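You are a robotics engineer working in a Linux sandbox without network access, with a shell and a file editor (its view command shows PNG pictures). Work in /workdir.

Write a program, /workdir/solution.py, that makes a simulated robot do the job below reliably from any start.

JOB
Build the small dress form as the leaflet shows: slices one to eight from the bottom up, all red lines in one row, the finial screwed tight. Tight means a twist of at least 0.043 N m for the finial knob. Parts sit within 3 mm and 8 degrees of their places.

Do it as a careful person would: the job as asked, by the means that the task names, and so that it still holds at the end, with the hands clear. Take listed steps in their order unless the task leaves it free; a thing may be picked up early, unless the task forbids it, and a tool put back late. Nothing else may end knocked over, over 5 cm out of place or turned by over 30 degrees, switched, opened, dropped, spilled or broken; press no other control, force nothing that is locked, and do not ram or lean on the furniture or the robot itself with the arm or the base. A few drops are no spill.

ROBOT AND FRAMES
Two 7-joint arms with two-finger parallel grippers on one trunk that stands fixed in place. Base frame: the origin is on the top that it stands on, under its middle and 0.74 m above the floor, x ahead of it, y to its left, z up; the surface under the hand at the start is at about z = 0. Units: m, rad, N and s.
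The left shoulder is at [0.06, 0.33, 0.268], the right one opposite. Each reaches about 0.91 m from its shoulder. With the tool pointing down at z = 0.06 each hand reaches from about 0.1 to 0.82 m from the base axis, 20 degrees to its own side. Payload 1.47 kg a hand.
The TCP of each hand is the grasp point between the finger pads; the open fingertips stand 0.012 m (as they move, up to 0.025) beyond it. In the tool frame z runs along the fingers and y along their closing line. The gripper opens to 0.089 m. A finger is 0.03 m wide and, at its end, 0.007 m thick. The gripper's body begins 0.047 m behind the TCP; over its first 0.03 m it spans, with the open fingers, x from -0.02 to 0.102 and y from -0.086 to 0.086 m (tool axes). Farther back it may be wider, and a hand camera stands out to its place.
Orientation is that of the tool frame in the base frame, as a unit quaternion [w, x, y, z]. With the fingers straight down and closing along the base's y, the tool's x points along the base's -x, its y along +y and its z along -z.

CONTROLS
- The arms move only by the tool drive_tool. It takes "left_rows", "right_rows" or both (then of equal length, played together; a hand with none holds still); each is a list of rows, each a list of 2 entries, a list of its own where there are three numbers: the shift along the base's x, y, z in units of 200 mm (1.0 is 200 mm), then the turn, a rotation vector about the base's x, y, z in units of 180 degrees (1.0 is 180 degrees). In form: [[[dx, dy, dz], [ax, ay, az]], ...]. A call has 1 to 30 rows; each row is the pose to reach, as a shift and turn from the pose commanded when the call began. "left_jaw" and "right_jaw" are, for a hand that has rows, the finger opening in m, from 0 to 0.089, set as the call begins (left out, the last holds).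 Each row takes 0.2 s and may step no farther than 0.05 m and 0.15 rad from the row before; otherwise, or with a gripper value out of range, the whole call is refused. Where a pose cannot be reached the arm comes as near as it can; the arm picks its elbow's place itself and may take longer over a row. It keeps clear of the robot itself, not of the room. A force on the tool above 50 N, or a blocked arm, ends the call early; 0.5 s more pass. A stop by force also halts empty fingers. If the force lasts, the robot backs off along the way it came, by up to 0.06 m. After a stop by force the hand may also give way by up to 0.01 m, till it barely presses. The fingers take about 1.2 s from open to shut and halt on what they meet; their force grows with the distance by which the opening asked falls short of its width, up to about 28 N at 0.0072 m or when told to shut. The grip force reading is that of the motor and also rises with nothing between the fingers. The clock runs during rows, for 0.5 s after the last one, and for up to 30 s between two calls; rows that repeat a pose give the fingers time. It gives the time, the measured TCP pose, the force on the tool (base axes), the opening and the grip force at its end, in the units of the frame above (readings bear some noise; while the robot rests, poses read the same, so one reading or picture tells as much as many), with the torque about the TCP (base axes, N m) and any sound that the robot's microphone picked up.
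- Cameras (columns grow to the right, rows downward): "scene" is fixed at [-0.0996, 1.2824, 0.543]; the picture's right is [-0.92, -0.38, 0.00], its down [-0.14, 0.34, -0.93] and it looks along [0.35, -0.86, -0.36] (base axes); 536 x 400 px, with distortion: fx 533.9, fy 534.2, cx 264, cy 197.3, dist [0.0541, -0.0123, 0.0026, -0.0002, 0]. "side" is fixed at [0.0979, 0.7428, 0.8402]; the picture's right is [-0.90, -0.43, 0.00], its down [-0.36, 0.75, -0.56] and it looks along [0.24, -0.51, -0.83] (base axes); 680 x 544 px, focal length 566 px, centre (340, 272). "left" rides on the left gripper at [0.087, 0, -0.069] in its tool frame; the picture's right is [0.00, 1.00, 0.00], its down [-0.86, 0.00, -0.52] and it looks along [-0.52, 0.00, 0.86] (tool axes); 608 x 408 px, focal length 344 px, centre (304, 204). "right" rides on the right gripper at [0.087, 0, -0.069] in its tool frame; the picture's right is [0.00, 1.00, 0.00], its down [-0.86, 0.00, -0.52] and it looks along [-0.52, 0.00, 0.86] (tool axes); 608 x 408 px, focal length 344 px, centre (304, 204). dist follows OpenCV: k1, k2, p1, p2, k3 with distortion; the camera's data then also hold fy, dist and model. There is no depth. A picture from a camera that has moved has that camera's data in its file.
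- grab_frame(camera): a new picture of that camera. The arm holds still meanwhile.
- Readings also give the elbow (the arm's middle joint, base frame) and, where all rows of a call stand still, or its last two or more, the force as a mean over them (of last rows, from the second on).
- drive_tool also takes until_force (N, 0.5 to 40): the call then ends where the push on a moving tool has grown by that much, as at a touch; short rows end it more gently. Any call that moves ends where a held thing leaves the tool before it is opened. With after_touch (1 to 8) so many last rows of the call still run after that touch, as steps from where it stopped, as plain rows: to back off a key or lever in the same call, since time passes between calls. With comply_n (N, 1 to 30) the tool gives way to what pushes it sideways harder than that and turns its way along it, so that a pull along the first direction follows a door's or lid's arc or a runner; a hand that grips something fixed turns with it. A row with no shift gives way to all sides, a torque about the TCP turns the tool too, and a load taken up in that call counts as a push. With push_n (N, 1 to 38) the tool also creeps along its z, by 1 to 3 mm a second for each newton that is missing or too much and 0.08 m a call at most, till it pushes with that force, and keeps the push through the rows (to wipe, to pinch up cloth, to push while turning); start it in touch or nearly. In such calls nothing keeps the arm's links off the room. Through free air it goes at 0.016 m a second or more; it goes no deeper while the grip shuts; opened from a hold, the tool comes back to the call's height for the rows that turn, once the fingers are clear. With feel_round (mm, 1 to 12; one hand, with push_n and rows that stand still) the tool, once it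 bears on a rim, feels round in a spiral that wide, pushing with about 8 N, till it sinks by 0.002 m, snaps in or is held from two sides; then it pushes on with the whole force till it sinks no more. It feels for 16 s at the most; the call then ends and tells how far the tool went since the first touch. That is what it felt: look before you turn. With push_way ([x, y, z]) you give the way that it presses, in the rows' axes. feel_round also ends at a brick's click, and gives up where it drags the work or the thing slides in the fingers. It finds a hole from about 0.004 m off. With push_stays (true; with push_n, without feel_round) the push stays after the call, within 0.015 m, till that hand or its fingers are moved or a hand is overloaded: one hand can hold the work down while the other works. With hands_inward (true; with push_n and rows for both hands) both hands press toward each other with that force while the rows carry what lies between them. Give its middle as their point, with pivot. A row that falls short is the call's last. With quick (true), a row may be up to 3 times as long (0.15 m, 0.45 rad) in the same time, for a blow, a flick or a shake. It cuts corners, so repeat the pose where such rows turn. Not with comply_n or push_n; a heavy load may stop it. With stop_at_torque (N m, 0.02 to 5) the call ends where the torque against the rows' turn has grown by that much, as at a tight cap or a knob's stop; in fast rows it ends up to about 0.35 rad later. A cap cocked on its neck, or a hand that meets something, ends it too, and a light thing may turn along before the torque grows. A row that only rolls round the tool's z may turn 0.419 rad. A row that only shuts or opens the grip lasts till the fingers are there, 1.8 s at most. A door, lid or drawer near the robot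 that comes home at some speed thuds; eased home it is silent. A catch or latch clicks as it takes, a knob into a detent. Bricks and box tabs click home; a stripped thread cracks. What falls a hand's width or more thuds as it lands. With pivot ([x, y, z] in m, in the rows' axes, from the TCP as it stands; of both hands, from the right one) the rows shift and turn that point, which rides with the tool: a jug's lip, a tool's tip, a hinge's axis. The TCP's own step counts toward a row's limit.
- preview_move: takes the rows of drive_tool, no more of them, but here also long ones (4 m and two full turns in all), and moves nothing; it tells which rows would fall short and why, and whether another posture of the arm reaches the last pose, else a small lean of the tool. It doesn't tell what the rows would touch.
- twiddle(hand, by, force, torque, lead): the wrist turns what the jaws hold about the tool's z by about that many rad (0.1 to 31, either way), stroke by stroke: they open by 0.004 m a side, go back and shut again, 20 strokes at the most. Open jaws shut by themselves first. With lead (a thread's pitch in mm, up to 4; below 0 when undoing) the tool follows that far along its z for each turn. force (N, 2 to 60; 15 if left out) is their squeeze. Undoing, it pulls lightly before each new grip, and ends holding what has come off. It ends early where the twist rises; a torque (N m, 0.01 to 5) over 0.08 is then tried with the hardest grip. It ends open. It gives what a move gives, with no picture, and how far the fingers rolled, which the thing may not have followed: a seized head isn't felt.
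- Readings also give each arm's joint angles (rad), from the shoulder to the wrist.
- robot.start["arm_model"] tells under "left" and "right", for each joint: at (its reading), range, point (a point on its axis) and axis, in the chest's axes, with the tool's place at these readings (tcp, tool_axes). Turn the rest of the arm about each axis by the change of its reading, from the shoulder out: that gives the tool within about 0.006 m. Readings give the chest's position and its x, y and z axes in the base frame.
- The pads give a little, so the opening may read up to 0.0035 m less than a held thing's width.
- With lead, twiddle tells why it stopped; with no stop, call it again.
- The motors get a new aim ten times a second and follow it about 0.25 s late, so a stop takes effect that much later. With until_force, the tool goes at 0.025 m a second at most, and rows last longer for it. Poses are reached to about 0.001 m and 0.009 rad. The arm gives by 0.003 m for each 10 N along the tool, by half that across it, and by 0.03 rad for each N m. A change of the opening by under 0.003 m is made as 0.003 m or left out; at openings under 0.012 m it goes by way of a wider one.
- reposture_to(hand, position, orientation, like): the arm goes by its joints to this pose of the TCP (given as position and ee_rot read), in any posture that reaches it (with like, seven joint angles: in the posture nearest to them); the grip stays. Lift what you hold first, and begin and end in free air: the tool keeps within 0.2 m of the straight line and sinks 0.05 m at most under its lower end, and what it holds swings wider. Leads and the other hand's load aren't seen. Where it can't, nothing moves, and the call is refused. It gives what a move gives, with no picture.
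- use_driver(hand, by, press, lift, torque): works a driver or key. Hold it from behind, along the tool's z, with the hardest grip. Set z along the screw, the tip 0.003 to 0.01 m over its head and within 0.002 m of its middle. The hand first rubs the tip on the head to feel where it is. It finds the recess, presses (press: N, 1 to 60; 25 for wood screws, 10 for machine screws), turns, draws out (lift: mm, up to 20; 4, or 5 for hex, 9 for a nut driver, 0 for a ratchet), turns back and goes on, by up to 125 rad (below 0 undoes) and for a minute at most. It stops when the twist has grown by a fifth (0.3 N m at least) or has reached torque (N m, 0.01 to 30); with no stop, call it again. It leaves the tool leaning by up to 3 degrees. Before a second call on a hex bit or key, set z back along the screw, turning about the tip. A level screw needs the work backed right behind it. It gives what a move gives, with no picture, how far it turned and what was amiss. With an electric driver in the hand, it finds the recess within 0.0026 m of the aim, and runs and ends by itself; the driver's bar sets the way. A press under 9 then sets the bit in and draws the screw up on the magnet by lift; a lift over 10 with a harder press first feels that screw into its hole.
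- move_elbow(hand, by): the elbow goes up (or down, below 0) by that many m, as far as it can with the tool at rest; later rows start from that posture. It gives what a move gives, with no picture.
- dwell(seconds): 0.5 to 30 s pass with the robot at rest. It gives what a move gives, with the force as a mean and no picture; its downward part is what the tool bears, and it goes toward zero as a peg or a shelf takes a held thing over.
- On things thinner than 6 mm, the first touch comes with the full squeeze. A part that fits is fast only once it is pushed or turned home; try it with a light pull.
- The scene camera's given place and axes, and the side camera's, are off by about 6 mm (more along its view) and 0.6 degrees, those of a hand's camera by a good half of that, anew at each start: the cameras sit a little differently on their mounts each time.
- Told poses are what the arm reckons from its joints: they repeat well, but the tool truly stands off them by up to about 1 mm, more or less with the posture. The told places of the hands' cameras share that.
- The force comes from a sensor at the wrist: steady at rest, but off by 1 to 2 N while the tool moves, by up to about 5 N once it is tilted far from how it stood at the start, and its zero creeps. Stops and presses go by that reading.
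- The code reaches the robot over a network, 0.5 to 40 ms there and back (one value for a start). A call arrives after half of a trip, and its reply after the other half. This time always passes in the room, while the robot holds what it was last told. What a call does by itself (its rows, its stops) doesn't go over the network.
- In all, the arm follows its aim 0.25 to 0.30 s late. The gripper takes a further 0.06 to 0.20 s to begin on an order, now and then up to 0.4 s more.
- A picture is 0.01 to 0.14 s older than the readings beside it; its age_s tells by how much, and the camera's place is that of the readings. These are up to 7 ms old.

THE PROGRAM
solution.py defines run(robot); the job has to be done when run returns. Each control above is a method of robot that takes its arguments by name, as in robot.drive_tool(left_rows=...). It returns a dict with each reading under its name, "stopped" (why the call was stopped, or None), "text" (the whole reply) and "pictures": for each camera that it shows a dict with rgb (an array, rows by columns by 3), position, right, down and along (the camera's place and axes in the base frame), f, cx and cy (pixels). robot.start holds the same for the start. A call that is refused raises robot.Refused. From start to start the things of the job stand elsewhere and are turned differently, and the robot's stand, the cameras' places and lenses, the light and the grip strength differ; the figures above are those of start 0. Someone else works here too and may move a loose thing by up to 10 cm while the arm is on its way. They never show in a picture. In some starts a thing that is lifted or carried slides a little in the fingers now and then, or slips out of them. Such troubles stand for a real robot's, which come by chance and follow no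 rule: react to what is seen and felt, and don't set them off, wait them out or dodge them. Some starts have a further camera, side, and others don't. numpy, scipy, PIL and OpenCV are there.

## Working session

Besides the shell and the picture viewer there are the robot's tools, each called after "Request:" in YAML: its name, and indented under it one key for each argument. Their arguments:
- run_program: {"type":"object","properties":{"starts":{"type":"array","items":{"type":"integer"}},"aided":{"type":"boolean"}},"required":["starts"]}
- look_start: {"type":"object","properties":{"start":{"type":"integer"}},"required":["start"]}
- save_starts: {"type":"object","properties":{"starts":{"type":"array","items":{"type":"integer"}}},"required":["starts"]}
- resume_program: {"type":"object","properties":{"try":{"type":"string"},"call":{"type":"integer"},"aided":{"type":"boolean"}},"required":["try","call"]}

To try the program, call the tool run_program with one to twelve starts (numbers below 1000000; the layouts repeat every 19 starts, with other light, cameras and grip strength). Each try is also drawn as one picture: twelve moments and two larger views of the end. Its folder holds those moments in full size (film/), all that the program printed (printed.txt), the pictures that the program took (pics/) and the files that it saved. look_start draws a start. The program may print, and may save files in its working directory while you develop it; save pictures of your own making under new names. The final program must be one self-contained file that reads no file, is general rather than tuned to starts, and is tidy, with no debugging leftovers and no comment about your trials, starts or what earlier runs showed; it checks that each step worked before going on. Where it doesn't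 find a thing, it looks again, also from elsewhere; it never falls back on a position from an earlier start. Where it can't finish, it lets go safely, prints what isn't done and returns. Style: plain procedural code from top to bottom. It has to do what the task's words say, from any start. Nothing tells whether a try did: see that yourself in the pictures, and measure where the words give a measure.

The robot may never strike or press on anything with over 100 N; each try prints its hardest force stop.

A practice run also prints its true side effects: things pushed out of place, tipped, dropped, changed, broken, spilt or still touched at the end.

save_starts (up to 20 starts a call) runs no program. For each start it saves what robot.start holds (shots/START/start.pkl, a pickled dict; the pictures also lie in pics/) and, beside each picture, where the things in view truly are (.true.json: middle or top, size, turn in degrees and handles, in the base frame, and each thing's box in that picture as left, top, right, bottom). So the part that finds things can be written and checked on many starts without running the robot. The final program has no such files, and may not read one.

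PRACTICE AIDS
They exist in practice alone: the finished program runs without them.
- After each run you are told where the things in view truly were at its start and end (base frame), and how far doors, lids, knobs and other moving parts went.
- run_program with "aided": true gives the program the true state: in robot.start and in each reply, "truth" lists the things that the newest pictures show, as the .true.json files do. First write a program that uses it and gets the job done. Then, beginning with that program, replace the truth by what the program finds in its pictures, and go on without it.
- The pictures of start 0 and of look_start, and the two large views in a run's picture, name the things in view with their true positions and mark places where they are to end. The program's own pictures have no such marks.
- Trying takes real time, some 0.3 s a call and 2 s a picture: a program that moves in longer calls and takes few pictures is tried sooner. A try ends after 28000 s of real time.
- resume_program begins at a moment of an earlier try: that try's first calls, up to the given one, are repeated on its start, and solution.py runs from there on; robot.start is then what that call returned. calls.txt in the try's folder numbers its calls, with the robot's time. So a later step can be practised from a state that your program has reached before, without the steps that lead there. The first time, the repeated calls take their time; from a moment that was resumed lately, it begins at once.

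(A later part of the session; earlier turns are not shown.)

```bash
cd /workdir && sed -n 1,420p solution.py
```

```text
"""Builds the small dress form: stem, plate, slices one to eight, neck block and finial on the foot.

Each hand camera is calibrated on the spot. Parts are found in a survey and measured by fitting their
outlines to close pictures: before the grasp, in the fingers, and on the form. Units: m, rad, N.
"""
from itertools import product

import cv2
import numpy as np
from scipy.spatial.distance import cdist
from scipy.spatial.transform import Rotation

HANDS = ("left", "right")
UP = np.array([0.0, 0.0, 1.0])
OPEN = 0.089
TRAY = 0.006    # height of a tray's floor
WALL = 0.675    # how far the wall may stand to the right of the work
TWIST = 0.07    # N m; the finial is tight from 0.043 on


# ---------------------------------------------------------------- poses (4 x 4 matrices)

def shift(x, y, z):
    T = np.eye(4)
    T[:3, 3] = x, y, z
    return T


def turn(x, y, z):
    T = np.eye(4)
    T[:3, :3] = Rotation.from_rotvec([x, y, z]).as_matrix()
    return T


def inverse(T):
    return np.linalg.inv(T)


def apply(T, points):
    return np.asarray(points) @ T[:3, :3].T + T[:3, 3]


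def rotvec(T):
    return Rotation.from_matrix(T[..., :3, :3]).as_rotvec()


def wrap(angle, period=2 * np.pi):
    return (angle + period / 2) % period - period / 2


def unit(v):
    return v / np.maximum(np.linalg.norm(v, axis=-1, keepdims=True), 1e-12)


def upright(x, y, z, yaw):
    return shift(x, y, z) @ turn(0, 0, yaw)


def pointing_down(x, y, z, yaw, lean=0.0):
    """A tool pose. Its camera looks along yaw; lean tips the tool about the fingers' closing line."""
    return upright(x, y, z, yaw) @ turn(0, np.pi + lean, 0)


def yaw_of(T):
    return np.arctan2(-T[0, 1], T[1, 1])


def tilt_of(T):
    return np.arccos(np.clip(T[2, 2], -1, 1))


def fingertip(width):
    """How far the fingertips stand beyond the TCP: the fingers ride on 55 mm links."""
    return np.sqrt(0.055 ** 2 - (width / 2 - 0.009) ** 2) - 0.030


# ---------------------------------------------------------------- arm model and clearances

def ball_row(a, b, radius):
    a, b = np.asarray(a, float), np.asarray(b, float)
    count = int(np.ceil(np.linalg.norm(b - a) / max(0.9 * radius, 0.015))) + 1
    return np.column_stack([np.linspace(a, b, count), np.full(count, radius)])


def pedestal_balls():
    """The robot's own camera stand between the arms."""
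    return np.vstack([ball_row([0, 0, 0.005], [0, 0, 0.04], 0.052),
                      ball_row([-0.065, 0.014, 0.095], [0.064, 0.014, 0.095], 0.017),
                      ball_row([-0.065, -0.014, 0.095], [0.064, -0.014, 0.095], 0.017),
                      ball_row([0.005, 0, 0.11], [-0.24, 0, 0.9], 0.02)])


def build_arm(start, hand):
    """The arm's joints, and balls (link, x, y, z, radius) that cover it in its reference posture."""
    model = start["arm_model"][hand]
    axis = unit(np.array(model["axis"]))
    point = np.array(model["point"]) + start["chest position"]
    tool = shift(*np.add(model["tcp"], start["chest position"]))
    tool[:3, :3] = Rotation.from_matrix(np.array(model["tool_axes"]).T).as_matrix()
    shoulder, elbow, wrist = point[1], point[3], point[4]
    upper = unit(point[2] - shoulder)
    fore = axis[4] * np.sign(axis[4] @ (wrist - elbow))
    side2, side4, side6 = axis[1::2] * axis[0, 2]
    rods = [(0, shoulder - 0.24 * UP, shoulder - 0.11 * UP, 0.05),
            (1, shoulder - 0.07 * UP, shoulder, 0.052),
            (1, shoulder, shoulder + 0.07 * side2, 0.052),
            (2, shoulder + 0.075 * side2, shoulder + 0.075 * side2 + 0.1 * upper, 0.048),
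            (2, shoulder + 0.075 * side2 + 0.1 * upper, shoulder + 0.15 * upper, 0.048),
            (3, shoulder + 0.2 * upper, elbow, 0.05),
            (3, elbow, elbow - 0.06 * side4, 0.048),
            (4, elbow - 0.06 * side4, wrist - 0.25 * fore - 0.05 * side4, 0.046),
            (4, wrist - 0.25 * fore - 0.05 * side4, wrist - 0.19 * fore, 0.046),
            (5, wrist - 0.15 * fore, wrist + 0.055 * side6, 0.042),
            (6, wrist, apply(tool, [0, 0, -0.26]), 0.044)]
    for a, b, radius in [([0, 0, -0.22], [0, 0, -0.12], 0.046),
                         ([0, -0.025, -0.09], [0, 0.025, -0.09], 0.04),
                         ([0, -0.064, -0.06], [0, 0.064, -0.06], 0.025),
                         ([-0.047, -0.01, -0.11], [-0.047, 0.01, -0.11], 0.028),
                         ([0.04, 0, -0.12], [0.08, 0, -0.095], 0.013),
                         ([0.093, 0, -0.082], [0.093, 0, -0.082], 0.023),
                         ([0, -0.045, -0.02], [0, 0.045, -0.02], 0.02),
                         ([0, -0.04, 0.005], [0, 0.04, 0.005], 0.02),
                         ([0, -0.025, 0.022], [0, 0.025, 0.022], 0.026),
                         ([-0.025, 0, 0.022], [0.025, 0, 0.022], 0.026)]:
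        rods.append((7, apply(tool, a), apply(tool, b), radius))
    balls = np.array([[link, *ball] for link, a, b, radius in rods for ball in ball_row(a, b, radius)])
    return {"axis": axis, "point": point, "tool": tool, "at": np.array(model["at"]),
            "range": np.array(model["range"]), "link": balls[:, 0].astype(int), "balls": balls[:, 1:],
            "tip": (balls[:, 0] == 7) & (apply(inverse(tool), balls[:, 1:4])[:, 2] > -0.03)}


def link_frames(arm, Q):
    """For each row of joint angles, the motion of links 0 to 7 from the reference posture."""
    frames = [np.tile(np.eye(4), (len(Q), 1, 1))]
    for axis, point, angle in zip(arm["axis"], arm["point"], (Q - arm["at"]).T):
        K = np.cross(np.eye(3), axis)
        step = frames[0].copy()
        step[:, :3, :3] += np.sin(angle)[:, None, None] * K + (1 - np.cos(angle))[:, None, None] * (K @ K)
        step[:, :3, 3] = point - step[:, :3, :3] @ point
        frames.append(frames[-1] @ step)
    return np.stack(frames, 1)


def tool_poses(arm, Q):
    return link_frames(arm, np.atleast_2d(Q))[:, 7] @ arm["tool"]


def ball_centres(arm, Q):
    frames = link_frames(arm, np.atleast_2d(Q))[:, arm["link"]]
    return (frames[..., :3, :3] @ arm["balls"][:, :3, None])[..., 0] + frames[..., :3, 3]


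def elbow_up(arm, goals, swivel):
    """Rough joint angles for tool poses that point down, with joint 3 at swivel."""
    away = goals[:, :3, 3] - 0.25 * goals[:, :3, 2] - arm["point"][0]
    bearing = np.arctan2(away[:, 1], away[:, 0])
    Q = np.tile([0, -0.4, 0, 2.3, 0, 1.1, 0], (len(goals), 1))
    Q[:, 2] = swivel
    Q[:, 0] = bearing * arm["axis"][0, 2] - Q[:, 2]
    Q[:, 6] = (bearing - np.arctan2(-goals[:, 0, 1], goals[:, 1, 1]) + np.pi) * arm["axis"][0, 2]
    return Q


def solve_joints(arm, goals, Q):
    """Joint angles for tool poses, found from the angles Q with joint 3 held; and which of them are valid."""
    for _ in range(25):
        frames = link_frames(arm, Q)
        now = frames[:, 7] @ arm["tool"]
        error = np.hstack([(goals - now)[:, :3, 3], 0.2 * rotvec(goals @ inverse(now))])
        if np.abs(error).max() < 1e-4:
            break
        axes = (frames[:, :7, :3, :3] @ arm["axis"][..., None])[..., 0]
        points = (frames[:, :7, :3, :3] @ arm["point"][..., None])[..., 0] + frames[:, :7, :3, 3]
        J = np.concatenate([np.cross(axes, now[:, None, :3, 3] - points), 0.2 * axes], 2)
        J[:, 2] = 0
        step = (J @ np.linalg.solve(J.transpose(0, 2, 1) @ J + 1e-5 * np.eye(6), error[..., None]))[..., 0]
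        Q = Q + step / np.maximum(1, np.abs(step).max(1) / 0.4)[:, None]
    Q = np.where(np.arange(7) % 2, Q, wrap(Q))
    inside = (Q > arm["range"][:, 0] + [0.1, 0.06, 0.1, 0.06, 0.1, 0.06, 0.3]) \
        & (Q < arm["range"][:, 1] - [0.1, 0.06, 0.1, 0.06, 0.1, 0.06, 0.3])
    return Q, inside.all(1) & (np.linalg.norm(error, axis=1) < 0.001)


def ball_gaps(centres, radii, others):
    """For each posture, the least distance between its balls and fixed balls (x, y, z, radius)."""
    distance = cdist(centres.reshape(-1, 3), others[:, :3]) - others[:, 3]
    return (distance.min(1, initial=1.0).reshape(centres.shape[:2]) - radii).min(1)


def form_balls(job, snug=False):
    """Balls that cover what is built of the form: as a wide column, or snugly."""
    if job["form"] is None:
        return np.zeros((0, 4))
    base, height = job["form"][:3, 3] * [1, 1, 0], SEATS[job["top"]]
    if not snug or height < SEATS["plate"]:
        return ball_row(base, base + max(height - 0.005, 0) * UP, 0.05)
    balls = [(*apply(job["form"], [side * (length - radius), (back - front) / 2, z]), radius + 0.004)
             for name, (length, front, back) in zip(SLICES, SECTIONS / 1000) for radius in [(front + back) / 2]
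             for z in [SEATS[name]] if z < height + 0.02 for side in (-1, 0, 1)]
    return np.array([*balls, (*base - 0.04 * UP, 0.068), (*base + (height + 0.008) * UP, 0.018)])


def clearances(job, hand, Q, near=None):
    """For each posture, how far the arm stays from itself, from each thing of the room and from the form.

    At work near the "table", the "form" or the other "hand", the fingers and their load are left out.
    """
    arm, room, other = job["arm"][hand], job["room"], job["arm"][other_hand(hand)]
    keep = ~arm["tip"] if near else slice(None)
    centres, radii, link = ball_centres(arm, Q)[:, keep], arm["balls"][keep, 3], arm["link"][keep]
    inner, outer = link <= 2, link >= 5
    apart = np.linalg.norm(centres[:, inner, None] - centres[:, None, outer], axis=3)
    own = (apart - radii[inner, None] - radii[outer]).min((1, 2))
    centres, radii, link = centres[:, link > 1], radii[link > 1], link[link > 1]
    robot = np.column_stack([ball_centres(other, joints(job, other_hand(hand)))[0], other["balls"][:, 3]])
    x, y, z = centres.transpose(2, 0, 1)
    ahead, aside = room["leaflet"] - x, y - room["middle"]
    leaflet = np.maximum.reduce([0.81 * ahead + 0.59 * z, ahead, np.abs(aside) - 0.27])
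    cloth = np.maximum(0.45 - aside, z - 0.13)
    shelf = np.maximum(ahead - 0.11, 0.635 - z)
    walls = np.array([aside + WALL, ahead + 0.21, leaflet, cloth, shelf, z - (0.005 if near else 0.04)])
    links = link < (7 if near == "form" else 8)
    robot = robot[~other["tip"]] if near in ("form", "hand") else robot
    return np.column_stack([own - 0.008, *(walls - radii).min(2), ball_gaps(centres, radii, robot) - 0.015,
                            ball_gaps(centres, radii, pedestal_balls()),
                            ball_gaps(centres[:, links], radii[links], form_balls(job, near == "table"))])


def other_hand(hand):
    return HANDS[1 - HANDS.index(hand)]


def joints(job, hand):
    return np.array(job["now"][hand + "_joint angles"])


# ---------------------------------------------------------------- moving

def call(job, control, **arguments):
    reply = getattr(job["robot"], control)(**arguments)
    job["now"].update(reply)
    return reply


def tool_pose(job, hand):
    T = shift(*job["now"][hand + "_position"])
    T[:3, :3] = Rotation.from_quat(np.roll(job["now"][hand + "_ee_rot"], -1)).as_matrix()
    return T


def jaw_of(job, hand):
    return job["now"][hand + "_grip_width"]


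def drive(job, hand, rows, **options):
    """Plays rows of (shift, rotation vector), both taken from where the hand is now."""
    rows = [[(np.asarray(move) / 0.2).tolist(), (np.asarray(spin) / np.pi).tolist()] for move, spin in rows]
    return call(job, "drive_tool", **{hand + "_rows": rows}, **options)


def rows_to(job, hand, goal, stride):
    here = tool_pose(job, hand)
    move, spin = (goal - here)[:3, 3], rotvec(goal @ inverse(here))
    count = int(np.clip(np.ceil(max(np.linalg.norm(move) / stride, np.linalg.norm(spin) / 0.13)), 1, 30))
    return [(move * part, spin * part) for part in np.arange(1, count + 1) / count]


def glide(job, hand, goal, stride=0.025, **options):
    """A short straight move. True if the hand arrived."""
    reply = drive(job, hand, rows_to(job, hand, goal, stride), **options)
    return not reply["stopped"] and np.linalg.norm((goal - tool_pose(job, hand))[:3, 3]) < 0.004


def set_jaw(job, hand, width):
    job["shut"][hand] = width == 0
    drive(job, hand, [(np.zeros(3), np.zeros(3))], **{hand + "_jaw": float(np.clip(width, 0, OPEN))})


def stroke_postures(job, hand, strokes, Q, near):
    """Follows each stroke (a few tool poses in a line) from rough angles Q.

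    Gives the joint angles at its start and its clearance, which is negative where the arm can't make the stroke.
    """
    path, valid = [], True
    for goals in strokes.swapaxes(0, 1):
        Q, reached = solve_joints(job["arm"][hand], goals, Q)
        path, valid = path + [Q], valid & reached
    valid &= np.abs(np.diff(path, axis=0)).max((0, 2), initial=0) < 1.2
    gaps = np.full(len(Q), -1.0)
    if valid.any():
        gaps[valid] = np.min([clearances(job, hand, Q[valid], near) for Q in path], (0, 2))
    return path[0], gaps


def postures(job, hand, strokes, near=None):
    """For each stroke of a tool that points down, the best joint angles at its start and its clearance."""
    strokes = np.array(strokes)
    best, gaps = np.zeros((len(strokes), 7)), np.full(len(strokes), -1.0)
    for swivel in (0, 0.45, -0.45, 0.9, -0.9, 1.3, -1.3):
        todo = np.flatnonzero(gaps < 0.02)
        if len(todo) == 0:
            break
        Q, gap = stroke_postures(job, hand, strokes[todo], elbow_up(job["arm"][hand], strokes[todo, 0], swivel), near)
        better = gap > gaps[todo] + 0.003
        best[todo[better]], gaps[todo[better]] = Q[better], gap[better]
    return best, gaps


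def level_postures(job, hand, strokes, near):
    """Like postures, for a tool that may point any way: each stroke is tried from many rough postures."""
    rng, tries = job["chance"], np.repeat(strokes, 24, axis=0)
    Q = elbow_up(job["arm"][hand], tries[:, 0], rng.uniform(-1.5, 1.5, len(tries)))
    Q, gaps = stroke_postures(job, hand, tries, Q + rng.normal(size=Q.shape) * [0, 0.3, 0, 0.3, 1.5, 0.6, 2], near)
    merit = np.minimum(gaps, 0.025) - 0.001 * np.abs(Q - joints(job, hand)).sum(1)
    best = merit.reshape(-1, 24).argmax(1) + 24 * np.arange(len(strokes))
    return Q[best], gaps[best]


def supposing(job, hand, Q):
    """The job as it would be with this arm in another posture."""
    return {**job, "now": {**job["now"], hand + "_joint angles": Q}}


def is_free(job, hand, a, b, at_a=0.02, at_b=0.02):
    """Whether the straight joint move from a to b keeps clear; at its ends it may come as close as they say."""
    span = np.abs(a - b).max()
    part = np.linspace(0, 1, int(span / 0.05) + 2)[:, None]
    wanted = np.minimum(0.02, np.minimum(at_a + 0.01 * span * part, at_b + 0.01 * span * (1 - part)))
    Q = a + part * (b - a)
    return all(np.all(clearances(job, hand, Q[k::4]) >= wanted[k::4]) for k in range(min(4, len(Q))))


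def waypoints(job, hand, start, end):
    """Clear postures between two: these with the tool drawn back or lifted, and others picked by chance."""
    arm, rng = job["arm"][hand], np.random.default_rng(0)
    ends = tool_poses(arm, np.array([start, end]))
    goals = [shift(0, 0, up) @ T @ shift(0, 0, -back)
             for T in ends for up in (0, 0.05, 0.1, 0.16) for back in (0, 0.06)]
    eased, valid = solve_joints(arm, np.array(goals), np.repeat([start, end], 8, axis=0))
    centres = np.vstack([start, end, (start + end) / 2, eased[valid]])
    vias = centres[rng.integers(0, len(centres), 900)] + rng.normal(size=(900, 7)) * [0.4, 0.3, 0.3, 0.3, 0.2, 0.3, 0.6]
    vias = np.vstack([centres, np.clip(vias, arm["range"][:, 0] + 0.1, arm["range"][:, 1] - 0.1)])
    vias = vias[tool_poses(arm, vias)[:, 2, 2] < max(-0.8, ends[:, 2, 2].max() + 0.1)]
    return vias[clearances(job, hand, vias).min(1) > 0.024]


def route(job, hand, start, end):
    """Postures that lead from start to end by straight joint moves, or None."""
    need = np.minimum(0.02, clearances(job, hand, np.array([start, end])) - 0.003)
    if is_free(job, hand, start, end, *need):
        return [end]
    vias, weight = waypoints(job, hand, start, end), np.array([1, 1.5, 1, 1.5, 1, 1, 0.2])
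    length = [np.linalg.norm((vias - q) * weight, axis=1) for q in (start, end)]
    for via in vias[np.argsort(length[0] + length[1])[:40]]:
        if is_free(job, hand, start, via, at_a=need[0]) and is_free(job, hand, via, end, at_b=need[1]):
            return [via, end]
    firsts = [via for via in vias[np.argsort(length[0])[:40]] if is_free(job, hand, start, via, at_a=need[0])]
    lasts = [via for via in vias[np.argsort(length[1])[:40]] if is_free(job, hand, via, end, at_b=need[1])]
    pairs = sorted(((a, b) for a in firsts for b in lasts), key=lambda p: np.linalg.norm((p[0] - p[1]) * weight))
    for a, b in pairs[::max(1, len(pairs) // 80)]:
        if is_free(job, hand, a, b):
            return [a, b, end]
    return None


def first_reachable(job, hand, Q, merit, valid):
    """Of the few best valid postures, the index of the first that a route leads to; or None."""
    ranked = [k for k in np.argsort(-merit) if valid[k]]
    return next((k for k in ranked[:4] if route(job, hand, joints(job, hand), Q[k])), None)


def narrow_room(job, hand):
    """The arm has met something: takes the leaflet, the shelf and the wall behind to be as near as that shows."""
    while job["room"]["leaflet"] > 0.41 and clearances(job, hand, joints(job, hand)).min() > 0:
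        job["room"]["leaflet"] -= 0.005


def swing(job, hand, posture, goal=None, splits=2):
    """One joint move to a posture, or to the tool pose goal near it; in halves if it is refused. True if made."""
    T = tool_poses(job["arm"][hand], posture)[0] if goal is None else goal
    quaternion = np.roll(Rotation.from_matrix(T[:3, :3]).as_quat(), 1)
    try:
        stopped = call(job, "reposture_to", hand=hand, position=T[:3, 3].tolist(),
                       orientation=quaternion.tolist(), like=posture.tolist())["stopped"]
    except job["robot"].Refused:
        return splits > 0 and swing(job, hand, (joints(job, hand) + posture) / 2, None, splits - 1) \
            and swing(job, hand, posture, goal, splits - 1)
    if stopped and "blocked" in stopped:
        narrow_room(job, hand)
    return not stopped


def travel(job, hand, goal, posture=None):
    """A long move through free air. True if the hand arrived."""
    if posture is None:
        (posture,), (gap,) = postures(job, hand, [[goal]])
        if gap < 0.002:
            return False
    path = route(job, hand, joints(job, hand), posture)
    if path is None or not all(swing(job, hand, via) for via in path[:-1]):
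        return False
    return swing(job, hand, posture, goal) and np.linalg.norm((goal - tool_pose(job, hand))[:3, 3]) < 0.004


def park(job, hand):
    """Takes the arm out of the other's way."""
    side = 1 if hand == "left" else -1
    for x, y, z in ((0.36, 0.42, 0.28), (0.3, 0.36, 0.3), (0.4, 0.32, 0.3)):
        goal = pointing_down(x, np.clip(job["room"]["middle"] + side * y, -0.55, 0.58), z, np.pi)
        if np.linalg.norm((goal - tool_pose(job, hand))[:3, 3]) < 0.01 or travel(job, hand, goal):
            return True
    return False


def look(job, hand):
    picture = call(job, "grab_frame", camera=hand)["pictures"][hand]
    tool = told_camera(picture) @ inverse(job["told mount"][hand])
    return make_view(picture, tool, job["mount"][hand], jaw_of(job, hand))
```

Request:
run_program:
  starts: [187,188,189,190,191,192,193,194,195,196,197,198]

```text
start 187: the program ran to its end; ended at 790 s after 462 calls; force stops 0; side effects: none; picture: runs/062_start187/film.png
truly, at the start (base frame, m): dress form foot middle [0.316, 0.217, 0.015], turned -69.0 degrees; turned stem middle [0.127, 0.042, 0.018], turned 119.0 degrees; oval plate middle [0.272, 0.373, 0.016], turned -90.0 degrees; thigh slice middle [0.359, 0.047, 0.019], turned -86.0 degrees; hip slice middle [0.445, 0.497, 0.019], turned -97.0 degrees; high hip slice middle [0.265, -0.068, 0.019], turned -40.0 degrees; waist slice middle [0.356, 0.373, 0.019], turned -93.0 degrees; midriff slice middle [0.354, -0.077, 0.019], turned -84.0 degrees; bust slice middle [0.146, 0.455, 0.013], turned 78.0 degrees; chest slice middle [0.45, -0.012, 0.019], turned 119.0 degrees; shoulder slice middle [0.356, 0.497, 0.019], turned -82.0 degrees; neck block middle [0.443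, 0.373, 0.018], turned -90.0 degrees; finial knob middle [0.326, -0.159, 0.011], turned -170.0 degrees; yellow t-shirt middle [0.341, 0.757, 0.032], its own corners (two of the hem, then the upper outer ends) [[0.336, 0.836, 0.001], [0.345, 0.764, 0.001], [0.243, 0.708, 0.001], [0.418, 0.812, 0.001]], the middle of its top edge [0.318, 0.673, 0.005], 20% lying open; stem tray middle [0.357, -0.015, 0.005], turned -90.0 degrees; dress form leaflet middle [0.617, 0.224, 0.133], turned -91.0 degrees
truly, at the end (base frame, m): dress form foot middle [0.316, 0.217, 0.015], turned -69.0 degrees; turned stem middle [0.316, 0.217, 0.036], turned 110.0 degrees; oval plate middle [0.317, 0.217, 0.056], turned -70.0 degrees; thigh slice middle [0.318, 0.218, 0.071], turned -70.0 degrees; hip slice middle [0.318, 0.218, 0.089], turned -70.0 degrees; high hip slice middle [0.317, 0.218, 0.107], turned -69.0 degrees; waist slice middle [0.316, 0.217, 0.124], turned -69.0 degrees; midriff slice middle [0.313, 0.216, 0.142], turned -68.0 degrees; bust slice middle [0.311, 0.216, 0.16], turned -68.0 degrees; chest slice middle [0.311, 0.216, 0.178], turned -68.0 degrees; shoulder slice middle [0.315, 0.217, 0.196], turned -70.0 degrees; neck block middle [0.316, 0.217, 0.213], turned -158.0 degrees; finial knob middle [0.316, 0.217, 0.228], turned -176.0 degrees; yellow t-shirt middle [0.341, 0.757, 0.032], its own corners (two of the hem, then the upper outer ends) [[0.336, 0.836, 0.001], [0.345, 0.764, 0.001], [0.243, 0.708, 0.001], [0.418, 0.812, 0.001]], the middle of its top edge [0.318, 0.673, 0.005], 20% lying open; slice tray middle [0.357, 0.435, 0.005], turned -90.0 degrees; stem tray middle [0.357, -0.015, 0.005], turned -90.0 degrees
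The right hand has lost hold of: slice 5
The dress form is built and its finial is tight.

start 188: the program ran to its end; ended at 803 s after 478 calls; force stops 0; side effects: none; picture: runs/062_start188/film.png
truly, at the start (base frame, m): dress form foot middle [0.333, 0.169, 0.015], turned 106.0 degrees; turned stem middle [0.201, -0.003, 0.024], turned -89.0 degrees; oval plate middle [0.222, 0.323, 0.016], turned -90.0 degrees; thigh slice middle [0.284, -0.01, 0.019], turned 2.0 degrees; hip slice middle [0.395, 0.447, 0.019], turned -97.0 degrees; high hip slice middle [0.339, -0.15, 0.019], turned 104.0 degrees; waist slice middle [0.31, 0.295, 0.019], turned -108.0 degrees; midriff slice middle [0.208, -0.149, 0.019], turned 59.0 degrees; bust slice middle [0.106, 0.464, 0.013], turned -31.0 degrees; chest slice middle [0.368, -0.002, 0.019], turned -87.0 degrees; shoulder slice middle [0.307, 0.463, 0.019], turned -87.0 degrees; neck block middle [0.399, 0.341, 0.018], turned 7.0 degrees; finial knob middle [0.2, -0.066, 0.017], turned 149.0 degrees; stem tray middle [0.288, -0.065, 0.005], turned -89.0 degrees; dress form leaflet middle [0.566, 0.169, 0.133], turned -90.0 degrees; slice tray middle [0.307, 0.385, 0.005], turned -90.0 degrees
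truly, at the end (base frame, m): dress form foot middle [0.333, 0.169, 0.015], turned 106.0 degrees; turned stem middle [0.333, 0.168, 0.036], turned -73.0 degrees; oval plate middle [0.332, 0.168, 0.056], turned 107.0 degrees; thigh slice middle [0.331, 0.167, 0.071], turned 107.0 degrees; hip slice middle [0.331, 0.167, 0.089], turned 107.0 degrees; high hip slice middle [0.331, 0.168, 0.107], turned 107.0 degrees; waist slice middle [0.333, 0.168, 0.124], turned 107.0 degrees; midriff slice middle [0.335, 0.169, 0.142], turned 108.0 degrees; bust slice middle [0.337, 0.17, 0.16], turned 108.0 degrees; chest slice middle [0.337, 0.17, 0.178], turned 108.0 degrees; shoulder slice middle [0.334, 0.169, 0.196], turned 106.0 degrees; neck block middle [0.333, 0.169, 0.213], turned -72.0 degrees; finial knob middle [0.333, 0.169, 0.228], turned -163.0 degrees; yellow t-shirt middle [0.291, 0.707, 0.032], its own corners (two of the hem, then the upper outer ends) [[0.287, 0.786, 0.001], [0.295, 0.714, 0.001], [0.193, 0.658, 0.001], [0.368, 0.762, 0.001]], the middle of its top edge [0.268, 0.623, 0.005], 20% lying open; stem tray middle [0.288, -0.065, 0.005], turned -89.0 degrees; slice tray middle [0.307, 0.385, 0.005], turned -90.0 degrees
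The dress form is built and its finial is tight.

start 189: the program ran to its end; ended at 1105 s after 729 calls; force stops 0; side effects: none; picture: runs/062_start189/film.png
truly, at the start (base frame, m): dress form foot middle [0.363, -0.001, 0.015], turned -178.0 degrees; turned stem middle [0.198, -0.158, 0.018], turned 79.0 degrees; oval plate middle [0.272, 0.173, 0.016], turned -90.0 degrees; thigh slice middle [0.371, -0.163, 0.019], turned -82.0 degrees; hip slice middle [0.445, 0.297, 0.019], turned -97.0 degrees; high hip slice middle [0.465, -0.281, 0.019], turned -77.0 degrees; waist slice middle [0.356, 0.173, 0.019], turned -93.0 degrees; midriff slice middle [0.374, -0.288, 0.019], turned -80.0 degrees; bust slice middle [0.154, 0.229, 0.013], turned 8.0 degrees; chest slice middle [0.45, -0.158, 0.019], turned -84.0 degrees; shoulder slice middle [0.356, 0.297, 0.019], turned -82.0 degrees; neck block middle [0.438, 0.143, 0.018], turned -178.0 degrees; finial knob middle [0.296, -0.34, 0.017], turned 19.0 degrees; stem tray middle [0.373, -0.225, 0.005], turned -86.0 degrees; dress form leaflet middle [0.632, 0.035, 0.133], turned -91.0 degrees; slice tray middle [0.357, 0.235, 0.005], turned -90.0 degrees
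truly, at the end (base frame, m): dress form foot middle [0.363, -0.001, 0.015], turned -178.0 degrees; turned stem middle [0.363, -0.001, 0.036], turned 89.0 degrees; oval plate middle [0.363, -0.002, 0.056], turned 175.0 degrees; thigh slice middle [0.362, -0.003, 0.071], turned 173.0 degrees; hip slice middle [0.362, -0.003, 0.089], turned 171.0 degrees; high hip slice middle [0.363, -0.003, 0.107], turned 169.0 degrees; waist slice middle [0.363, -0.001, 0.124], turned 168.0 degrees; midriff slice middle [0.364, 0.002, 0.142], turned 166.0 degrees; bust slice middle [0.365, 0.003, 0.16], turned 164.0 degrees; chest slice middle [0.365, 0.003, 0.178], turned 164.0 degrees; shoulder slice middle [0.364, 0.0, 0.196], turned 163.0 degrees; neck block middle [0.363, -0.001, 0.213], turned 74.0 degrees; finial knob middle [0.363, -0.001, 0.228], turned 124.0 degrees; yellow t-shirt middle [0.341, 0.557, 0.032], its own corners (two of the hem, then the upper outer ends) [[0.337, 0.636, 0.001], [0.345, 0.564, 0.001], [0.243, 0.508, 0.001], [0.418, 0.612, 0.001]], the middle of its top edge [0.318, 0.473, 0.005], 20% lying open; slice tray middle [0.357, 0.235, 0.005], turned -90.0 degrees; stem tray middle [0.373, -0.225, 0.005], turned -86.0 degrees
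The dress form is built and its finial is tight.

start 190: the program ran to its end; ended at 748 s after 429 calls; force stops 0; side effects: none; picture: runs/062_start190/film.png
truly, at the start (base frame, m): dress form foot middle [0.338, 0.162, 0.015], turned 110.0 degrees; turned stem middle [0.237, 0.002, 0.024], turned -93.0 degrees; oval plate middle [0.222, 0.323, 0.016], turned -90.0 degrees; thigh slice middle [0.325, -0.001, 0.019], turned -89.0 degrees; hip slice middle [0.395, 0.447, 0.019], turned -97.0 degrees; high hip slice middle [0.405, -0.129, 0.019], turned -84.0 degrees; waist slice middle [0.32, 0.321, 0.019], turned 41.0 degrees; midriff slice middle [0.301, -0.222, 0.013], turned 136.0 degrees; bust slice middle [0.216, 0.448, 0.019], turned -99.0 degrees; chest slice middle [0.404, -0.005, 0.019], turned -91.0 degrees; shoulder slice middle [0.079, 0.458, 0.013], turned -35.0 degrees; neck block middle [0.327, 0.462, 0.018], turned -56.0 degrees; finial knob middle [0.216, -0.173, 0.017], turned -119.0 degrees; dress form leaflet middle [0.581, 0.117, 0.133], turned -89.0 degrees; stem tray middle [0.32, -0.063, 0.005], turned -93.0 degrees; slice tray middle [0.307, 0.385, 0.005], turned -90.0 degrees
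truly, at the end (base frame, m): dress form foot middle [0.338, 0.162, 0.015], turned 110.0 degrees; turned stem middle [0.338, 0.162, 0.036], turned -70.0 degrees; oval plate middle [0.337, 0.161, 0.056], turned 110.0 degrees; thigh slice middle [0.335, 0.161, 0.071], turned 110.0 degrees; hip slice middle [0.335, 0.16, 0.089], turned 110.0 degrees; high hip slice middle [0.336, 0.16, 0.107], turned 110.0 degrees; waist slice middle [0.338, 0.16, 0.124], turned 110.0 degrees; midriff slice middle [0.34, 0.162, 0.142], turned 111.0 degrees; bust slice middle [0.342, 0.163, 0.16], turned 111.0 degrees; chest slice middle [0.342, 0.163, 0.178], turned 111.0 degrees; shoulder slice middle [0.339, 0.162, 0.196], turned 109.0 degrees; neck block middle [0.338, 0.162, 0.213], turned -70.0 degrees; finial knob middle [0.338, 0.162, 0.228], turned -66.0 degrees; yellow t-shirt middle [0.291, 0.707, 0.032], its own corners (two of the hem, then the upper outer ends) [[0.287, 0.786, 0.001], [0.295, 0.714, 0.001], [0.193, 0.658, 0.001], [0.368, 0.762, 0.001]], the middle of its top edge [0.268, 0.623, 0.005], 20% lying open; stem tray middle [0.32, -0.063, 0.005], turned -93.0 degrees; slice tray middle [0.307, 0.385, 0.005], turned -90.0 degrees
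The dress form is built and its finial is tight.

start 191: the program ran to its end; ended at 673 s after 398 calls; force stops 0; side effects: none; picture: runs/062_start191/film.png
truly, at the start (base frame, m): dress form foot middle [0.283, -0.095, 0.015], turned -95.0 degrees; turned stem middle [0.262, -0.252, 0.024], turned -98.0 degrees; oval plate middle [0.272, 0.073, 0.016], turned -90.0 degrees; thigh slice middle [0.349, -0.263, 0.019], turned -94.0 degrees; hip slice middle [0.445, 0.197, 0.019], turned -97.0 degrees; high hip slice middle [0.419, -0.38, 0.019], turned 68.0 degrees; waist slice middle [0.356, 0.073, 0.019], turned -93.0 degrees; midriff slice middle [0.328, -0.386, 0.019], turned -92.0 degrees; bust slice middle [0.136, 0.175, 0.013], turned 75.0 degrees; chest slice middle [0.428, -0.274, 0.019], turned -96.0 degrees; shoulder slice middle [0.335, 0.17, 0.019], turned 158.0 degrees; neck block middle [0.414, 0.09, 0.018], turned 126.0 degrees; finial knob middle [0.276, -0.352, 0.017], turned 174.0 degrees; dress form leaflet middle [0.616, -0.065, 0.133], turned -89.0 degrees; slice tray middle [0.357, 0.135, 0.005], turned -90.0 degrees; stem tray middle [0.339, -0.325, 0.005], turned -98.0 degrees
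truly, at the end (base frame, m): dress form foot middle [0.283, -0.095, 0.015], turned -95.0 degrees; turned stem middle [0.283, -0.095, 0.036], turned -95.0 degrees; oval plate middle [0.284, -0.095, 0.056], turned -96.0 degrees; thigh slice middle [0.286, -0.095, 0.071], turned -96.0 degrees; hip slice middle [0.286, -0.095, 0.089], turned -96.0 degrees; high hip slice middle [0.285, -0.095, 0.107], turned -96.0 degrees; waist slice middle [0.284, -0.094, 0.124], turned -96.0 degrees; midriff slice middle [0.282, -0.094, 0.142], turned -95.0 degrees; bust slice middle [0.279, -0.094, 0.16], turned -95.0 degrees; chest slice middle [0.279, -0.094, 0.178], turned -95.0 degrees; shoulder slice middle [0.283, -0.094, 0.196], turned -97.0 degrees; neck block middle [0.284, -0.094, 0.213], turned 85.0 degrees; finial knob middle [0.284, -0.094, 0.228], turned 173.0 degrees; yellow t-shirt middle [0.341, 0.457, 0.032], its own corners (two of the hem, then the upper outer ends) [[0.337, 0.536, 0.001], [0.345, 0.464, 0.001], [0.243, 0.408, 0.001], [0.418, 0.512, 0.001]], the middle of its top edge [0.318, 0.373, 0.005], 20% lying open; stem tray middle [0.339, -0.325, 0.005], turned -98.0 degrees; slice tray middle [0.357, 0.135, 0.005], turned -90.0 degrees
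The dress form is built and its finial is tight.

start 192: the program ran to its end; ended at 755 s after 448 calls; force stops 0; side effects: none; picture: runs/062_start192/film.png
truly, at the start (base frame, m): dress form foot middle [0.378, 0.206, 0.015], turned 119.0 degrees; turned stem middle [0.162, 0.05, 0.018], turned 171.0 degrees; oval plate middle [0.272, 0.373, 0.016], turned -90.0 degrees; thigh slice middle [0.359, 0.047, 0.019], turned -86.0 degrees; hip slice middle [0.445, 0.497, 0.019], turned -97.0 degrees; high hip slice middle [0.384, -0.078, 0.019], turned 143.0 degrees; waist slice middle [0.356, 0.373, 0.019], turned -93.0 degrees; midriff slice middle [0.275, -0.002, 0.019], turned 127.0 degrees; bust slice middle [0.153, 0.46, 0.013], turned 119.0 degrees; chest slice middle [0.438, 0.047, 0.019], turned -88.0 degrees; shoulder slice middle [0.346, 0.508, 0.019], turned 95.0 degrees; neck block middle [0.458, 0.398, 0.018], turned -50.0 degrees; finial knob middle [0.311, -0.129, 0.017], turned 114.0 degrees; stem tray middle [0.357, -0.015, 0.005], turned -90.0 degrees; slice tray middle [0.357, 0.435, 0.005], turned -90.0 degrees; dress form leaflet middle [0.622, 0.242, 0.133], turned -90.0 degrees
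truly, at the end (base frame, m): dress form foot middle [0.378, 0.206, 0.015], turned 119.0 degrees; turned stem middle [0.378, 0.206, 0.036], turned 120.0 degrees; oval plate middle [0.377, 0.206, 0.056], turned 121.0 degrees; thigh slice middle [0.376, 0.205, 0.071], turned 121.0 degrees; hip slice middle [0.376, 0.205, 0.089], turned 121.0 degrees; high hip slice middle [0.376, 0.205, 0.107], turned 120.0 degrees; waist slice middle [0.378, 0.207, 0.124], turned 121.0 degrees; midriff slice middle [0.38, 0.208, 0.142], turned 121.0 degrees; bust slice middle [0.381, 0.209, 0.16], turned 121.0 degrees; chest slice middle [0.381, 0.208, 0.178], turned 121.0 degrees; shoulder slice middle [0.378, 0.206, 0.196], turned 119.0 degrees; neck block middle [0.377, 0.206, 0.213], turned -150.0 degrees; finial knob middle [0.377, 0.206, 0.228], turned 178.0 degrees; yellow t-shirt middle [0.341, 0.757, 0.032], its own corners (two of the hem, then the upper outer ends) [[0.337, 0.836, 0.001], [0.345, 0.764, 0.001], [0.243, 0.708, 0.001], [0.418, 0.812, 0.001]], the middle of its top edge [0.318, 0.673, 0.005], 20% lying open; slice tray middle [0.357, 0.435, 0.005], turned -90.0 degrees; stem tray middle [0.357, -0.015, 0.005], turned -90.0 degrees
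The dress form is built and its finial is tight.

start 193: the program ran to its end; ended at 1085 s after 639 calls; force stops 0; side effects: none; picture: runs/062_start193/film.png
truly, at the start (base frame, m): dress form foot middle [0.245, 0.164, 0.015], turned 15.0 degrees; turned stem middle [0.095, 0.008, 0.018], turned -89.0 degrees; oval plate middle [0.222, 0.323, 0.016], turned -90.0 degrees; thigh slice middle [0.25, -0.014, 0.019], turned 83.0 degrees; hip slice middle [0.395, 0.447, 0.019], turned -97.0 degrees; high hip slice middle [0.397, -0.145, 0.019], turned -87.0 degrees; waist slice middle [0.306, 0.323, 0.019], turned -93.0 degrees; midriff slice middle [0.32, -0.111, 0.019], turned 83.0 degrees; bust slice middle [0.101, 0.454, 0.013], turned 160.0 degrees; chest slice middle [0.404, -0.021, 0.019], turned -94.0 degrees; shoulder slice middle [0.306, 0.447, 0.019], turned -82.0 degrees; neck block middle [0.417, 0.311, 0.018], turned -157.0 degrees; finial knob middle [0.257, -0.106, 0.017], turned 176.0 degrees; stem tray middle [0.316, -0.074, 0.005], turned -96.0 degrees; slice tray middle [0.307, 0.385, 0.005], turned -90.0 degrees; dress form leaflet middle [0.578, 0.165, 0.133], turned -90.0 degrees
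truly, at the end (base frame, m): dress form foot middle [0.245, 0.164, 0.015], turned 15.0 degrees; turned stem middle [0.245, 0.164, 0.036], turned -166.0 degrees; oval plate middle [0.245, 0.165, 0.056], turned 14.0 degrees; thigh slice middle [0.245, 0.166, 0.071], turned 14.0 degrees; hip slice middle [0.244, 0.166, 0.089], turned 14.0 degrees; high hip slice middle [0.244, 0.166, 0.107], turned 14.0 degrees; waist slice middle [0.244, 0.164, 0.124], turned 15.0 degrees; midriff slice middle [0.245, 0.161, 0.142], turned 16.0 degrees; bust slice middle [0.245, 0.159, 0.16], turned 16.0 degrees; chest slice middle [0.245, 0.16, 0.178], turned 14.0 degrees; shoulder slice middle [0.244, 0.163, 0.196], turned 13.0 degrees; neck block middle [0.244, 0.164, 0.213], turned 104.0 degrees; finial knob middle [0.244, 0.164, 0.228], turned -170.0 degrees; yellow t-shirt middle [0.291, 0.707, 0.032], its own corners (two of the hem, then the upper outer ends) [[0.287, 0.786, 0.001], [0.295, 0.714, 0.001], [0.193, 0.658, 0.001], [0.368, 0.762, 0.001]], the middle of its top edge [0.268, 0.623, 0.005], 20% lying open; stem tray middle [0.316, -0.074, 0.005], turned -96.0 degrees; slice tray middle [0.307, 0.385, 0.005], turned -90.0 degrees
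The right hand has lost hold of: stem
The right hand has lost hold of: stem
The left hand has lost hold of: neck block
The dress form is built and its finial is tight.

start 194: the program ran to its end; ended at 698 s after 417 calls; force stops 0; side effects: none; picture: runs/062_start194/film.png
truly, at the start (base frame, m): dress form foot middle [0.278, 0.213, 0.015], turned -135.0 degrees; turned stem middle [0.157, 0.067, 0.018], turned 121.0 degrees; oval plate middle [0.272, 0.373, 0.016], turned -90.0 degrees; thigh slice middle [0.359, 0.047, 0.019], turned -86.0 degrees; hip slice middle [0.445, 0.497, 0.019], turned -97.0 degrees; high hip slice middle [0.444, -0.077, 0.019], turned -81.0 degrees; waist slice middle [0.361, 0.345, 0.019], turned -105.0 degrees; midriff slice middle [0.32, -0.057, 0.019], turned 121.0 degrees; bust slice middle [0.161, 0.482, 0.013], turned -59.0 degrees; chest slice middle [0.438, 0.047, 0.019], turned -88.0 degrees; shoulder slice middle [0.356, 0.497, 0.019], turned -82.0 degrees; neck block middle [0.425, 0.366, 0.018], turned 154.0 degrees; finial knob middle [0.218, -0.162, 0.011], turned 57.0 degrees; slice tray middle [0.357, 0.435, 0.005], turned -90.0 degrees; dress form leaflet middle [0.619, 0.255, 0.133], turned -93.0 degrees; stem tray middle [0.357, -0.015, 0.005], turned -90.0 degrees
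truly, at the end (base frame, m): dress form foot middle [0.278, 0.213, 0.015], turned -135.0 degrees; turned stem middle [0.278, 0.213, 0.036], turned 135.0 degrees; oval plate middle [0.278, 0.212, 0.056], turned -135.0 degrees; thigh slice middle [0.279, 0.211, 0.071], turned -135.0 degrees; hip slice middle [0.28, 0.211, 0.089], turned -135.0 degrees; high hip slice middle [0.28, 0.212, 0.107], turned -135.0 degrees; waist slice middle [0.278, 0.213, 0.124], turned -134.0 degrees; midriff slice middle [0.276, 0.215, 0.142], turned -134.0 degrees; bust slice middle [0.274, 0.216, 0.16], turned -133.0 degrees; chest slice middle [0.274, 0.216, 0.178], turned -133.0 degrees; shoulder slice middle [0.277, 0.214, 0.196], turned -135.0 degrees; neck block middle [0.277, 0.213, 0.213], turned 136.0 degrees; finial knob middle [0.277, 0.213, 0.228], turned 77.0 degrees; yellow t-shirt middle [0.341, 0.757, 0.032], its own corners (two of the hem, then the upper outer ends) [[0.336, 0.836, 0.001], [0.345, 0.764, 0.001], [0.243, 0.708, 0.001], [0.418, 0.812, 0.001]], the middle of its top edge [0.318, 0.673, 0.005], 20% lying open; slice tray middle [0.357, 0.435, 0.005], turned -90.0 degrees; stem tray middle [0.357, -0.015, 0.005], turned -90.0 degrees
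The dress form is built and its finial is tight.

start 195: the program ran to its end; ended at 741 s after 436 calls; force stops 0; side effects: none; picture: runs/062_start195/film.png
truly, at the start (base frame, m): dress form foot middle [0.292, 0.007, 0.015], turned -67.0 degrees; turned stem middle [0.259, -0.157, 0.024], turned -28.0 degrees; oval plate middle [0.272, 0.173, 0.016], turned -90.0 degrees; thigh slice middle [0.368, -0.158, 0.019], turned -85.0 degrees; hip slice middle [0.456, 0.191, 0.019], turned 97.0 degrees; high hip slice middle [0.457, -0.28, 0.019], turned -80.0 degrees; waist slice middle [0.356, 0.173, 0.019], turned -93.0 degrees; midriff slice middle [0.361, -0.263, 0.019], turned 84.0 degrees; bust slice middle [0.285, 0.311, 0.019], turned -49.0 degrees; chest slice middle [0.447, -0.156, 0.019], turned -87.0 degrees; shoulder slice middle [0.168, 0.271, 0.013], turned -80.0 degrees; neck block middle [0.37, 0.306, 0.018], turned -95.0 degrees; finial knob middle [0.271, -0.232, 0.017], turned 135.0 degrees; stem tray middle [0.368, -0.22, 0.005], turned -89.0 degrees; slice tray middle [0.357, 0.235, 0.005], turned -90.0 degrees; dress form leaflet middle [0.62, 0.007, 0.133], turned -89.0 degrees
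truly, at the end (base frame, m): dress form foot middle [0.293, 0.007, 0.015], turned -67.0 degrees; turned stem middle [0.293, 0.008, 0.036], turned 23.0 degrees; oval plate middle [0.294, 0.008, 0.056], turned -68.0 degrees; thigh slice middle [0.295, 0.009, 0.071], turned -68.0 degrees; hip slice middle [0.295, 0.009, 0.089], turned -67.0 degrees; high hip slice middle [0.294, 0.009, 0.107], turned -67.0 degrees; waist slice middle [0.292, 0.008, 0.124], turned -67.0 degrees; midriff slice middle [0.29, 0.007, 0.142], turned -67.0 degrees; bust slice middle [0.288, 0.006, 0.16], turned -66.0 degrees; chest slice middle [0.288, 0.007, 0.178], turned -66.0 degrees; shoulder slice middle [0.292, 0.008, 0.196], turned -68.0 degrees; neck block middle [0.293, 0.008, 0.213], turned -157.0 degrees; finial knob middle [0.293, 0.008, 0.228], turned -167.0 degrees; yellow t-shirt middle [0.341, 0.557, 0.032], its own corners (two of the hem, then the upper outer ends) [[0.337, 0.636, 0.001], [0.345, 0.564, 0.001], [0.243, 0.508, 0.001], [0.418, 0.612, 0.001]], the middle of its top edge [0.318, 0.473, 0.005], 20% lying open; stem tray middle [0.368, -0.22, 0.005], turned -89.0 degrees; slice tray middle [0.357, 0.235, 0.005], turned -90.0 degrees
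The left hand has lost hold of: slice 8
The left hand has lost hold of: slice 8
The dress form is built and its finial is tight.

start 196: the program ran to its end; ended at 1011 s after 456 calls; force stops 0; side effects: none; picture: runs/062_start196/film.png
truly, at the start (base frame, m): dress form foot middle [0.227, 0.156, 0.015], turned 47.0 degrees; turned stem middle [0.221, -0.003, 0.024], turned -90.0 degrees; oval plate middle [0.222, 0.323, 0.016], turned -90.0 degrees; thigh slice middle [0.309, -0.003, 0.019], turned -86.0 degrees; hip slice middle [0.395, 0.447, 0.019], turned -97.0 degrees; high hip slice middle [0.392, -0.142, 0.019], turned 31.0 degrees; waist slice middle [0.305, 0.311, 0.019], turned 124.0 degrees; midriff slice middle [0.287, -0.147, 0.019], turned 63.0 degrees; bust slice middle [0.095, 0.442, 0.013], turned 151.0 degrees; chest slice middle [0.392, -0.021, 0.019], turned -76.0 degrees; shoulder slice middle [0.306, 0.447, 0.019], turned -82.0 degrees; neck block middle [0.415, 0.353, 0.018], turned 163.0 degrees; finial knob middle [0.416, -0.219, 0.011], turned 180.0 degrees; stem tray middle [0.307, -0.065, 0.005], turned -90.0 degrees; dress form leaflet middle [0.571, 0.134, 0.133], turned -87.0 degrees; slice tray middle [0.307, 0.385, 0.005], turned -90.0 degrees
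truly, at the end (base frame, m): dress form foot middle [0.227, 0.156, 0.015], turned 47.0 degrees; turned stem middle [0.227, 0.156, 0.036], turned -44.0 degrees; oval plate middle [0.226, 0.157, 0.056], turned 46.0 degrees; thigh slice middle [0.225, 0.158, 0.071], turned 46.0 degrees; hip slice middle [0.225, 0.158, 0.089], turned 47.0 degrees; high hip slice middle [0.225, 0.158, 0.107], turned 47.0 degrees; waist slice middle [0.227, 0.157, 0.124], turned 47.0 degrees; midriff slice middle [0.229, 0.155, 0.142], turned 48.0 degrees; bust slice middle [0.231, 0.154, 0.16], turned 48.0 degrees; chest slice middle [0.231, 0.154, 0.178], turned 48.0 degrees; shoulder slice middle [0.228, 0.156, 0.196], turned 47.0 degrees; neck block middle [0.227, 0.157, 0.213], turned 49.0 degrees; finial knob middle [0.227, 0.157, 0.228], turned 167.0 degrees; yellow t-shirt middle [0.291, 0.707, 0.032], its own corners (two of the hem, then the upper outer ends) [[0.287, 0.786, 0.001], [0.295, 0.714, 0.001], [0.193, 0.658, 0.001], [0.368, 0.762, 0.001]], the middle of its top edge [0.268, 0.623, 0.005], 20% lying open; slice tray middle [0.307, 0.385, 0.005], turned -90.0 degrees; stem tray middle [0.307, -0.065, 0.005], turned -90.0 degrees
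The left hand has lost hold of: slice 6
The dress form is built and its finial is tight.

start 197: the program ran to its end; ended at 810 s after 471 calls; force stops 0; side effects: none; picture: runs/062_start197/film.png
truly, at the start (base frame, m): dress form foot middle [0.214, 0.01, 0.015], turned 139.0 degrees; turned stem middle [0.083, -0.145, 0.018], turned 108.0 degrees; oval plate middle [0.172, 0.173, 0.016], turned -90.0 degrees; thigh slice middle [0.263, -0.159, 0.019], turned -82.0 degrees; hip slice middle [0.345, 0.297, 0.019], turned -97.0 degrees; high hip slice middle [0.172, -0.288, 0.019], turned 80.0 degrees; waist slice middle [0.256, 0.173, 0.019], turned -93.0 degrees; midriff slice middle [0.338, -0.372, 0.013], turned 153.0 degrees; bust slice middle [0.059, 0.212, 0.013], turned -79.0 degrees; chest slice middle [0.334, -0.13, 0.019], turned 93.0 degrees; shoulder slice middle [0.215, 0.295, 0.019], turned -99.0 degrees; neck block middle [0.322, 0.149, 0.018], turned 180.0 degrees; finial knob middle [0.182, -0.213, 0.017], turned -71.0 degrees; dress form leaflet middle [0.52, 0.003, 0.133], turned -90.0 degrees; stem tray middle [0.265, -0.221, 0.005], turned -86.0 degrees; slice tray middle [0.257, 0.235, 0.005], turned -90.0 degrees
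truly, at the end (base frame, m): dress form foot middle [0.214, 0.011, 0.015], turned 139.0 degrees; turned stem middle [0.214, 0.011, 0.036], turned 141.0 degrees; oval plate middle [0.214, 0.01, 0.056], turned 142.0 degrees; thigh slice middle [0.214, 0.009, 0.071], turned 142.0 degrees; hip slice middle [0.214, 0.009, 0.089], turned 142.0 degrees; high hip slice middle [0.214, 0.01, 0.107], turned 142.0 degrees; waist slice middle [0.215, 0.012, 0.124], turned 142.0 degrees; midriff slice middle [0.216, 0.014, 0.142], turned 141.0 degrees; bust slice middle [0.218, 0.015, 0.16], turned 141.0 degrees; chest slice middle [0.217, 0.015, 0.178], turned 140.0 degrees; shoulder slice middle [0.215, 0.012, 0.196], turned 138.0 degrees; neck block middle [0.214, 0.011, 0.213], turned 138.0 degrees; finial knob middle [0.214, 0.011, 0.228], turned -36.0 degrees; yellow t-shirt middle [0.241, 0.557, 0.032], its own corners (two of the hem, then the upper outer ends) [[0.237, 0.636, 0.001], [0.245, 0.564, 0.001], [0.143, 0.508, 0.001], [0.318, 0.612, 0.001]], the middle of its top edge [0.218, 0.473, 0.005], 20% lying open; stem tray middle [0.265, -0.221, 0.005], turned -86.0 degrees; slice tray middle [0.257, 0.235, 0.005], turned -90.0 degrees
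The right hand has lost hold of: slice 3
The dress form is built and its finial is tight.

start 198: the program ran to its end; ended at 704 s after 418 calls; force stops 0; side effects: none; picture: runs/062_start198/film.png
truly, at the start (base frame, m): dress form foot middle [0.364, -0.036, 0.015], turned -110.0 degrees; turned stem middle [0.16, -0.137, 0.018], turned -117.0 degrees; oval plate middle [0.271, 0.122, 0.016], turned -88.0 degrees; thigh slice middle [0.359, -0.203, 0.019], turned -86.0 degrees; hip slice middle [0.439, 0.253, 0.019], turned -95.0 degrees; high hip slice middle [0.444, -0.327, 0.019], turned -81.0 degrees; waist slice middle [0.356, 0.126, 0.019], turned -91.0 degrees; midriff slice middle [0.354, -0.327, 0.019], turned -84.0 degrees; bust slice middle [0.26, 0.247, 0.019], turned -97.0 degrees; chest slice middle [0.457, -0.183, 0.019], turned 95.0 degrees; shoulder slice middle [0.35, 0.249, 0.019], turned -80.0 degrees; neck block middle [0.466, 0.156, 0.018], turned 28.0 degrees; finial knob middle [0.462, -0.41, 0.011], turned 10.0 degrees; slice tray middle [0.354, 0.188, 0.005], turned -88.0 degrees; stem tray middle [0.357, -0.265, 0.005], turned -90.0 degrees; dress form leaflet middle [0.63, -0.045, 0.133], turned -89.0 degrees
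truly, at the end (base frame, m): dress form foot middle [0.364, -0.036, 0.015], turned -110.0 degrees; turned stem middle [0.364, -0.036, 0.036], turned 160.0 degrees; oval plate middle [0.365, -0.036, 0.056], turned -109.0 degrees; thigh slice middle [0.366, -0.036, 0.071], turned -109.0 degrees; hip slice middle [0.366, -0.037, 0.089], turned -109.0 degrees; high hip slice middle [0.366, -0.037, 0.107], turned -109.0 degrees; waist slice middle [0.364, -0.036, 0.124], turned -109.0 degrees; midriff slice middle [0.362, -0.036, 0.142], turned -109.0 degrees; bust slice middle [0.36, -0.035, 0.16], turned -109.0 degrees; chest slice middle [0.36, -0.035, 0.178], turned -109.0 degrees; shoulder slice middle [0.364, -0.036, 0.196], turned -110.0 degrees; neck block middle [0.364, -0.036, 0.213], turned -19.0 degrees; finial knob middle [0.364, -0.036, 0.228], turned 112.0 degrees; yellow t-shirt middle [0.341, 0.507, 0.032], its own corners (two of the hem, then the upper outer ends) [[0.337, 0.586, 0.001], [0.345, 0.514, 0.001], [0.243, 0.458, 0.001], [0.418, 0.562, 0.001]], the middle of its top edge [0.318, 0.423, 0.005], 20% lying open; stem tray middle [0.357, -0.265, 0.005], turned -90.0 degrees; slice tray middle [0.354, 0.188, 0.005], turned -88.0 degrees
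The dress form is built and its finial is tight.
```

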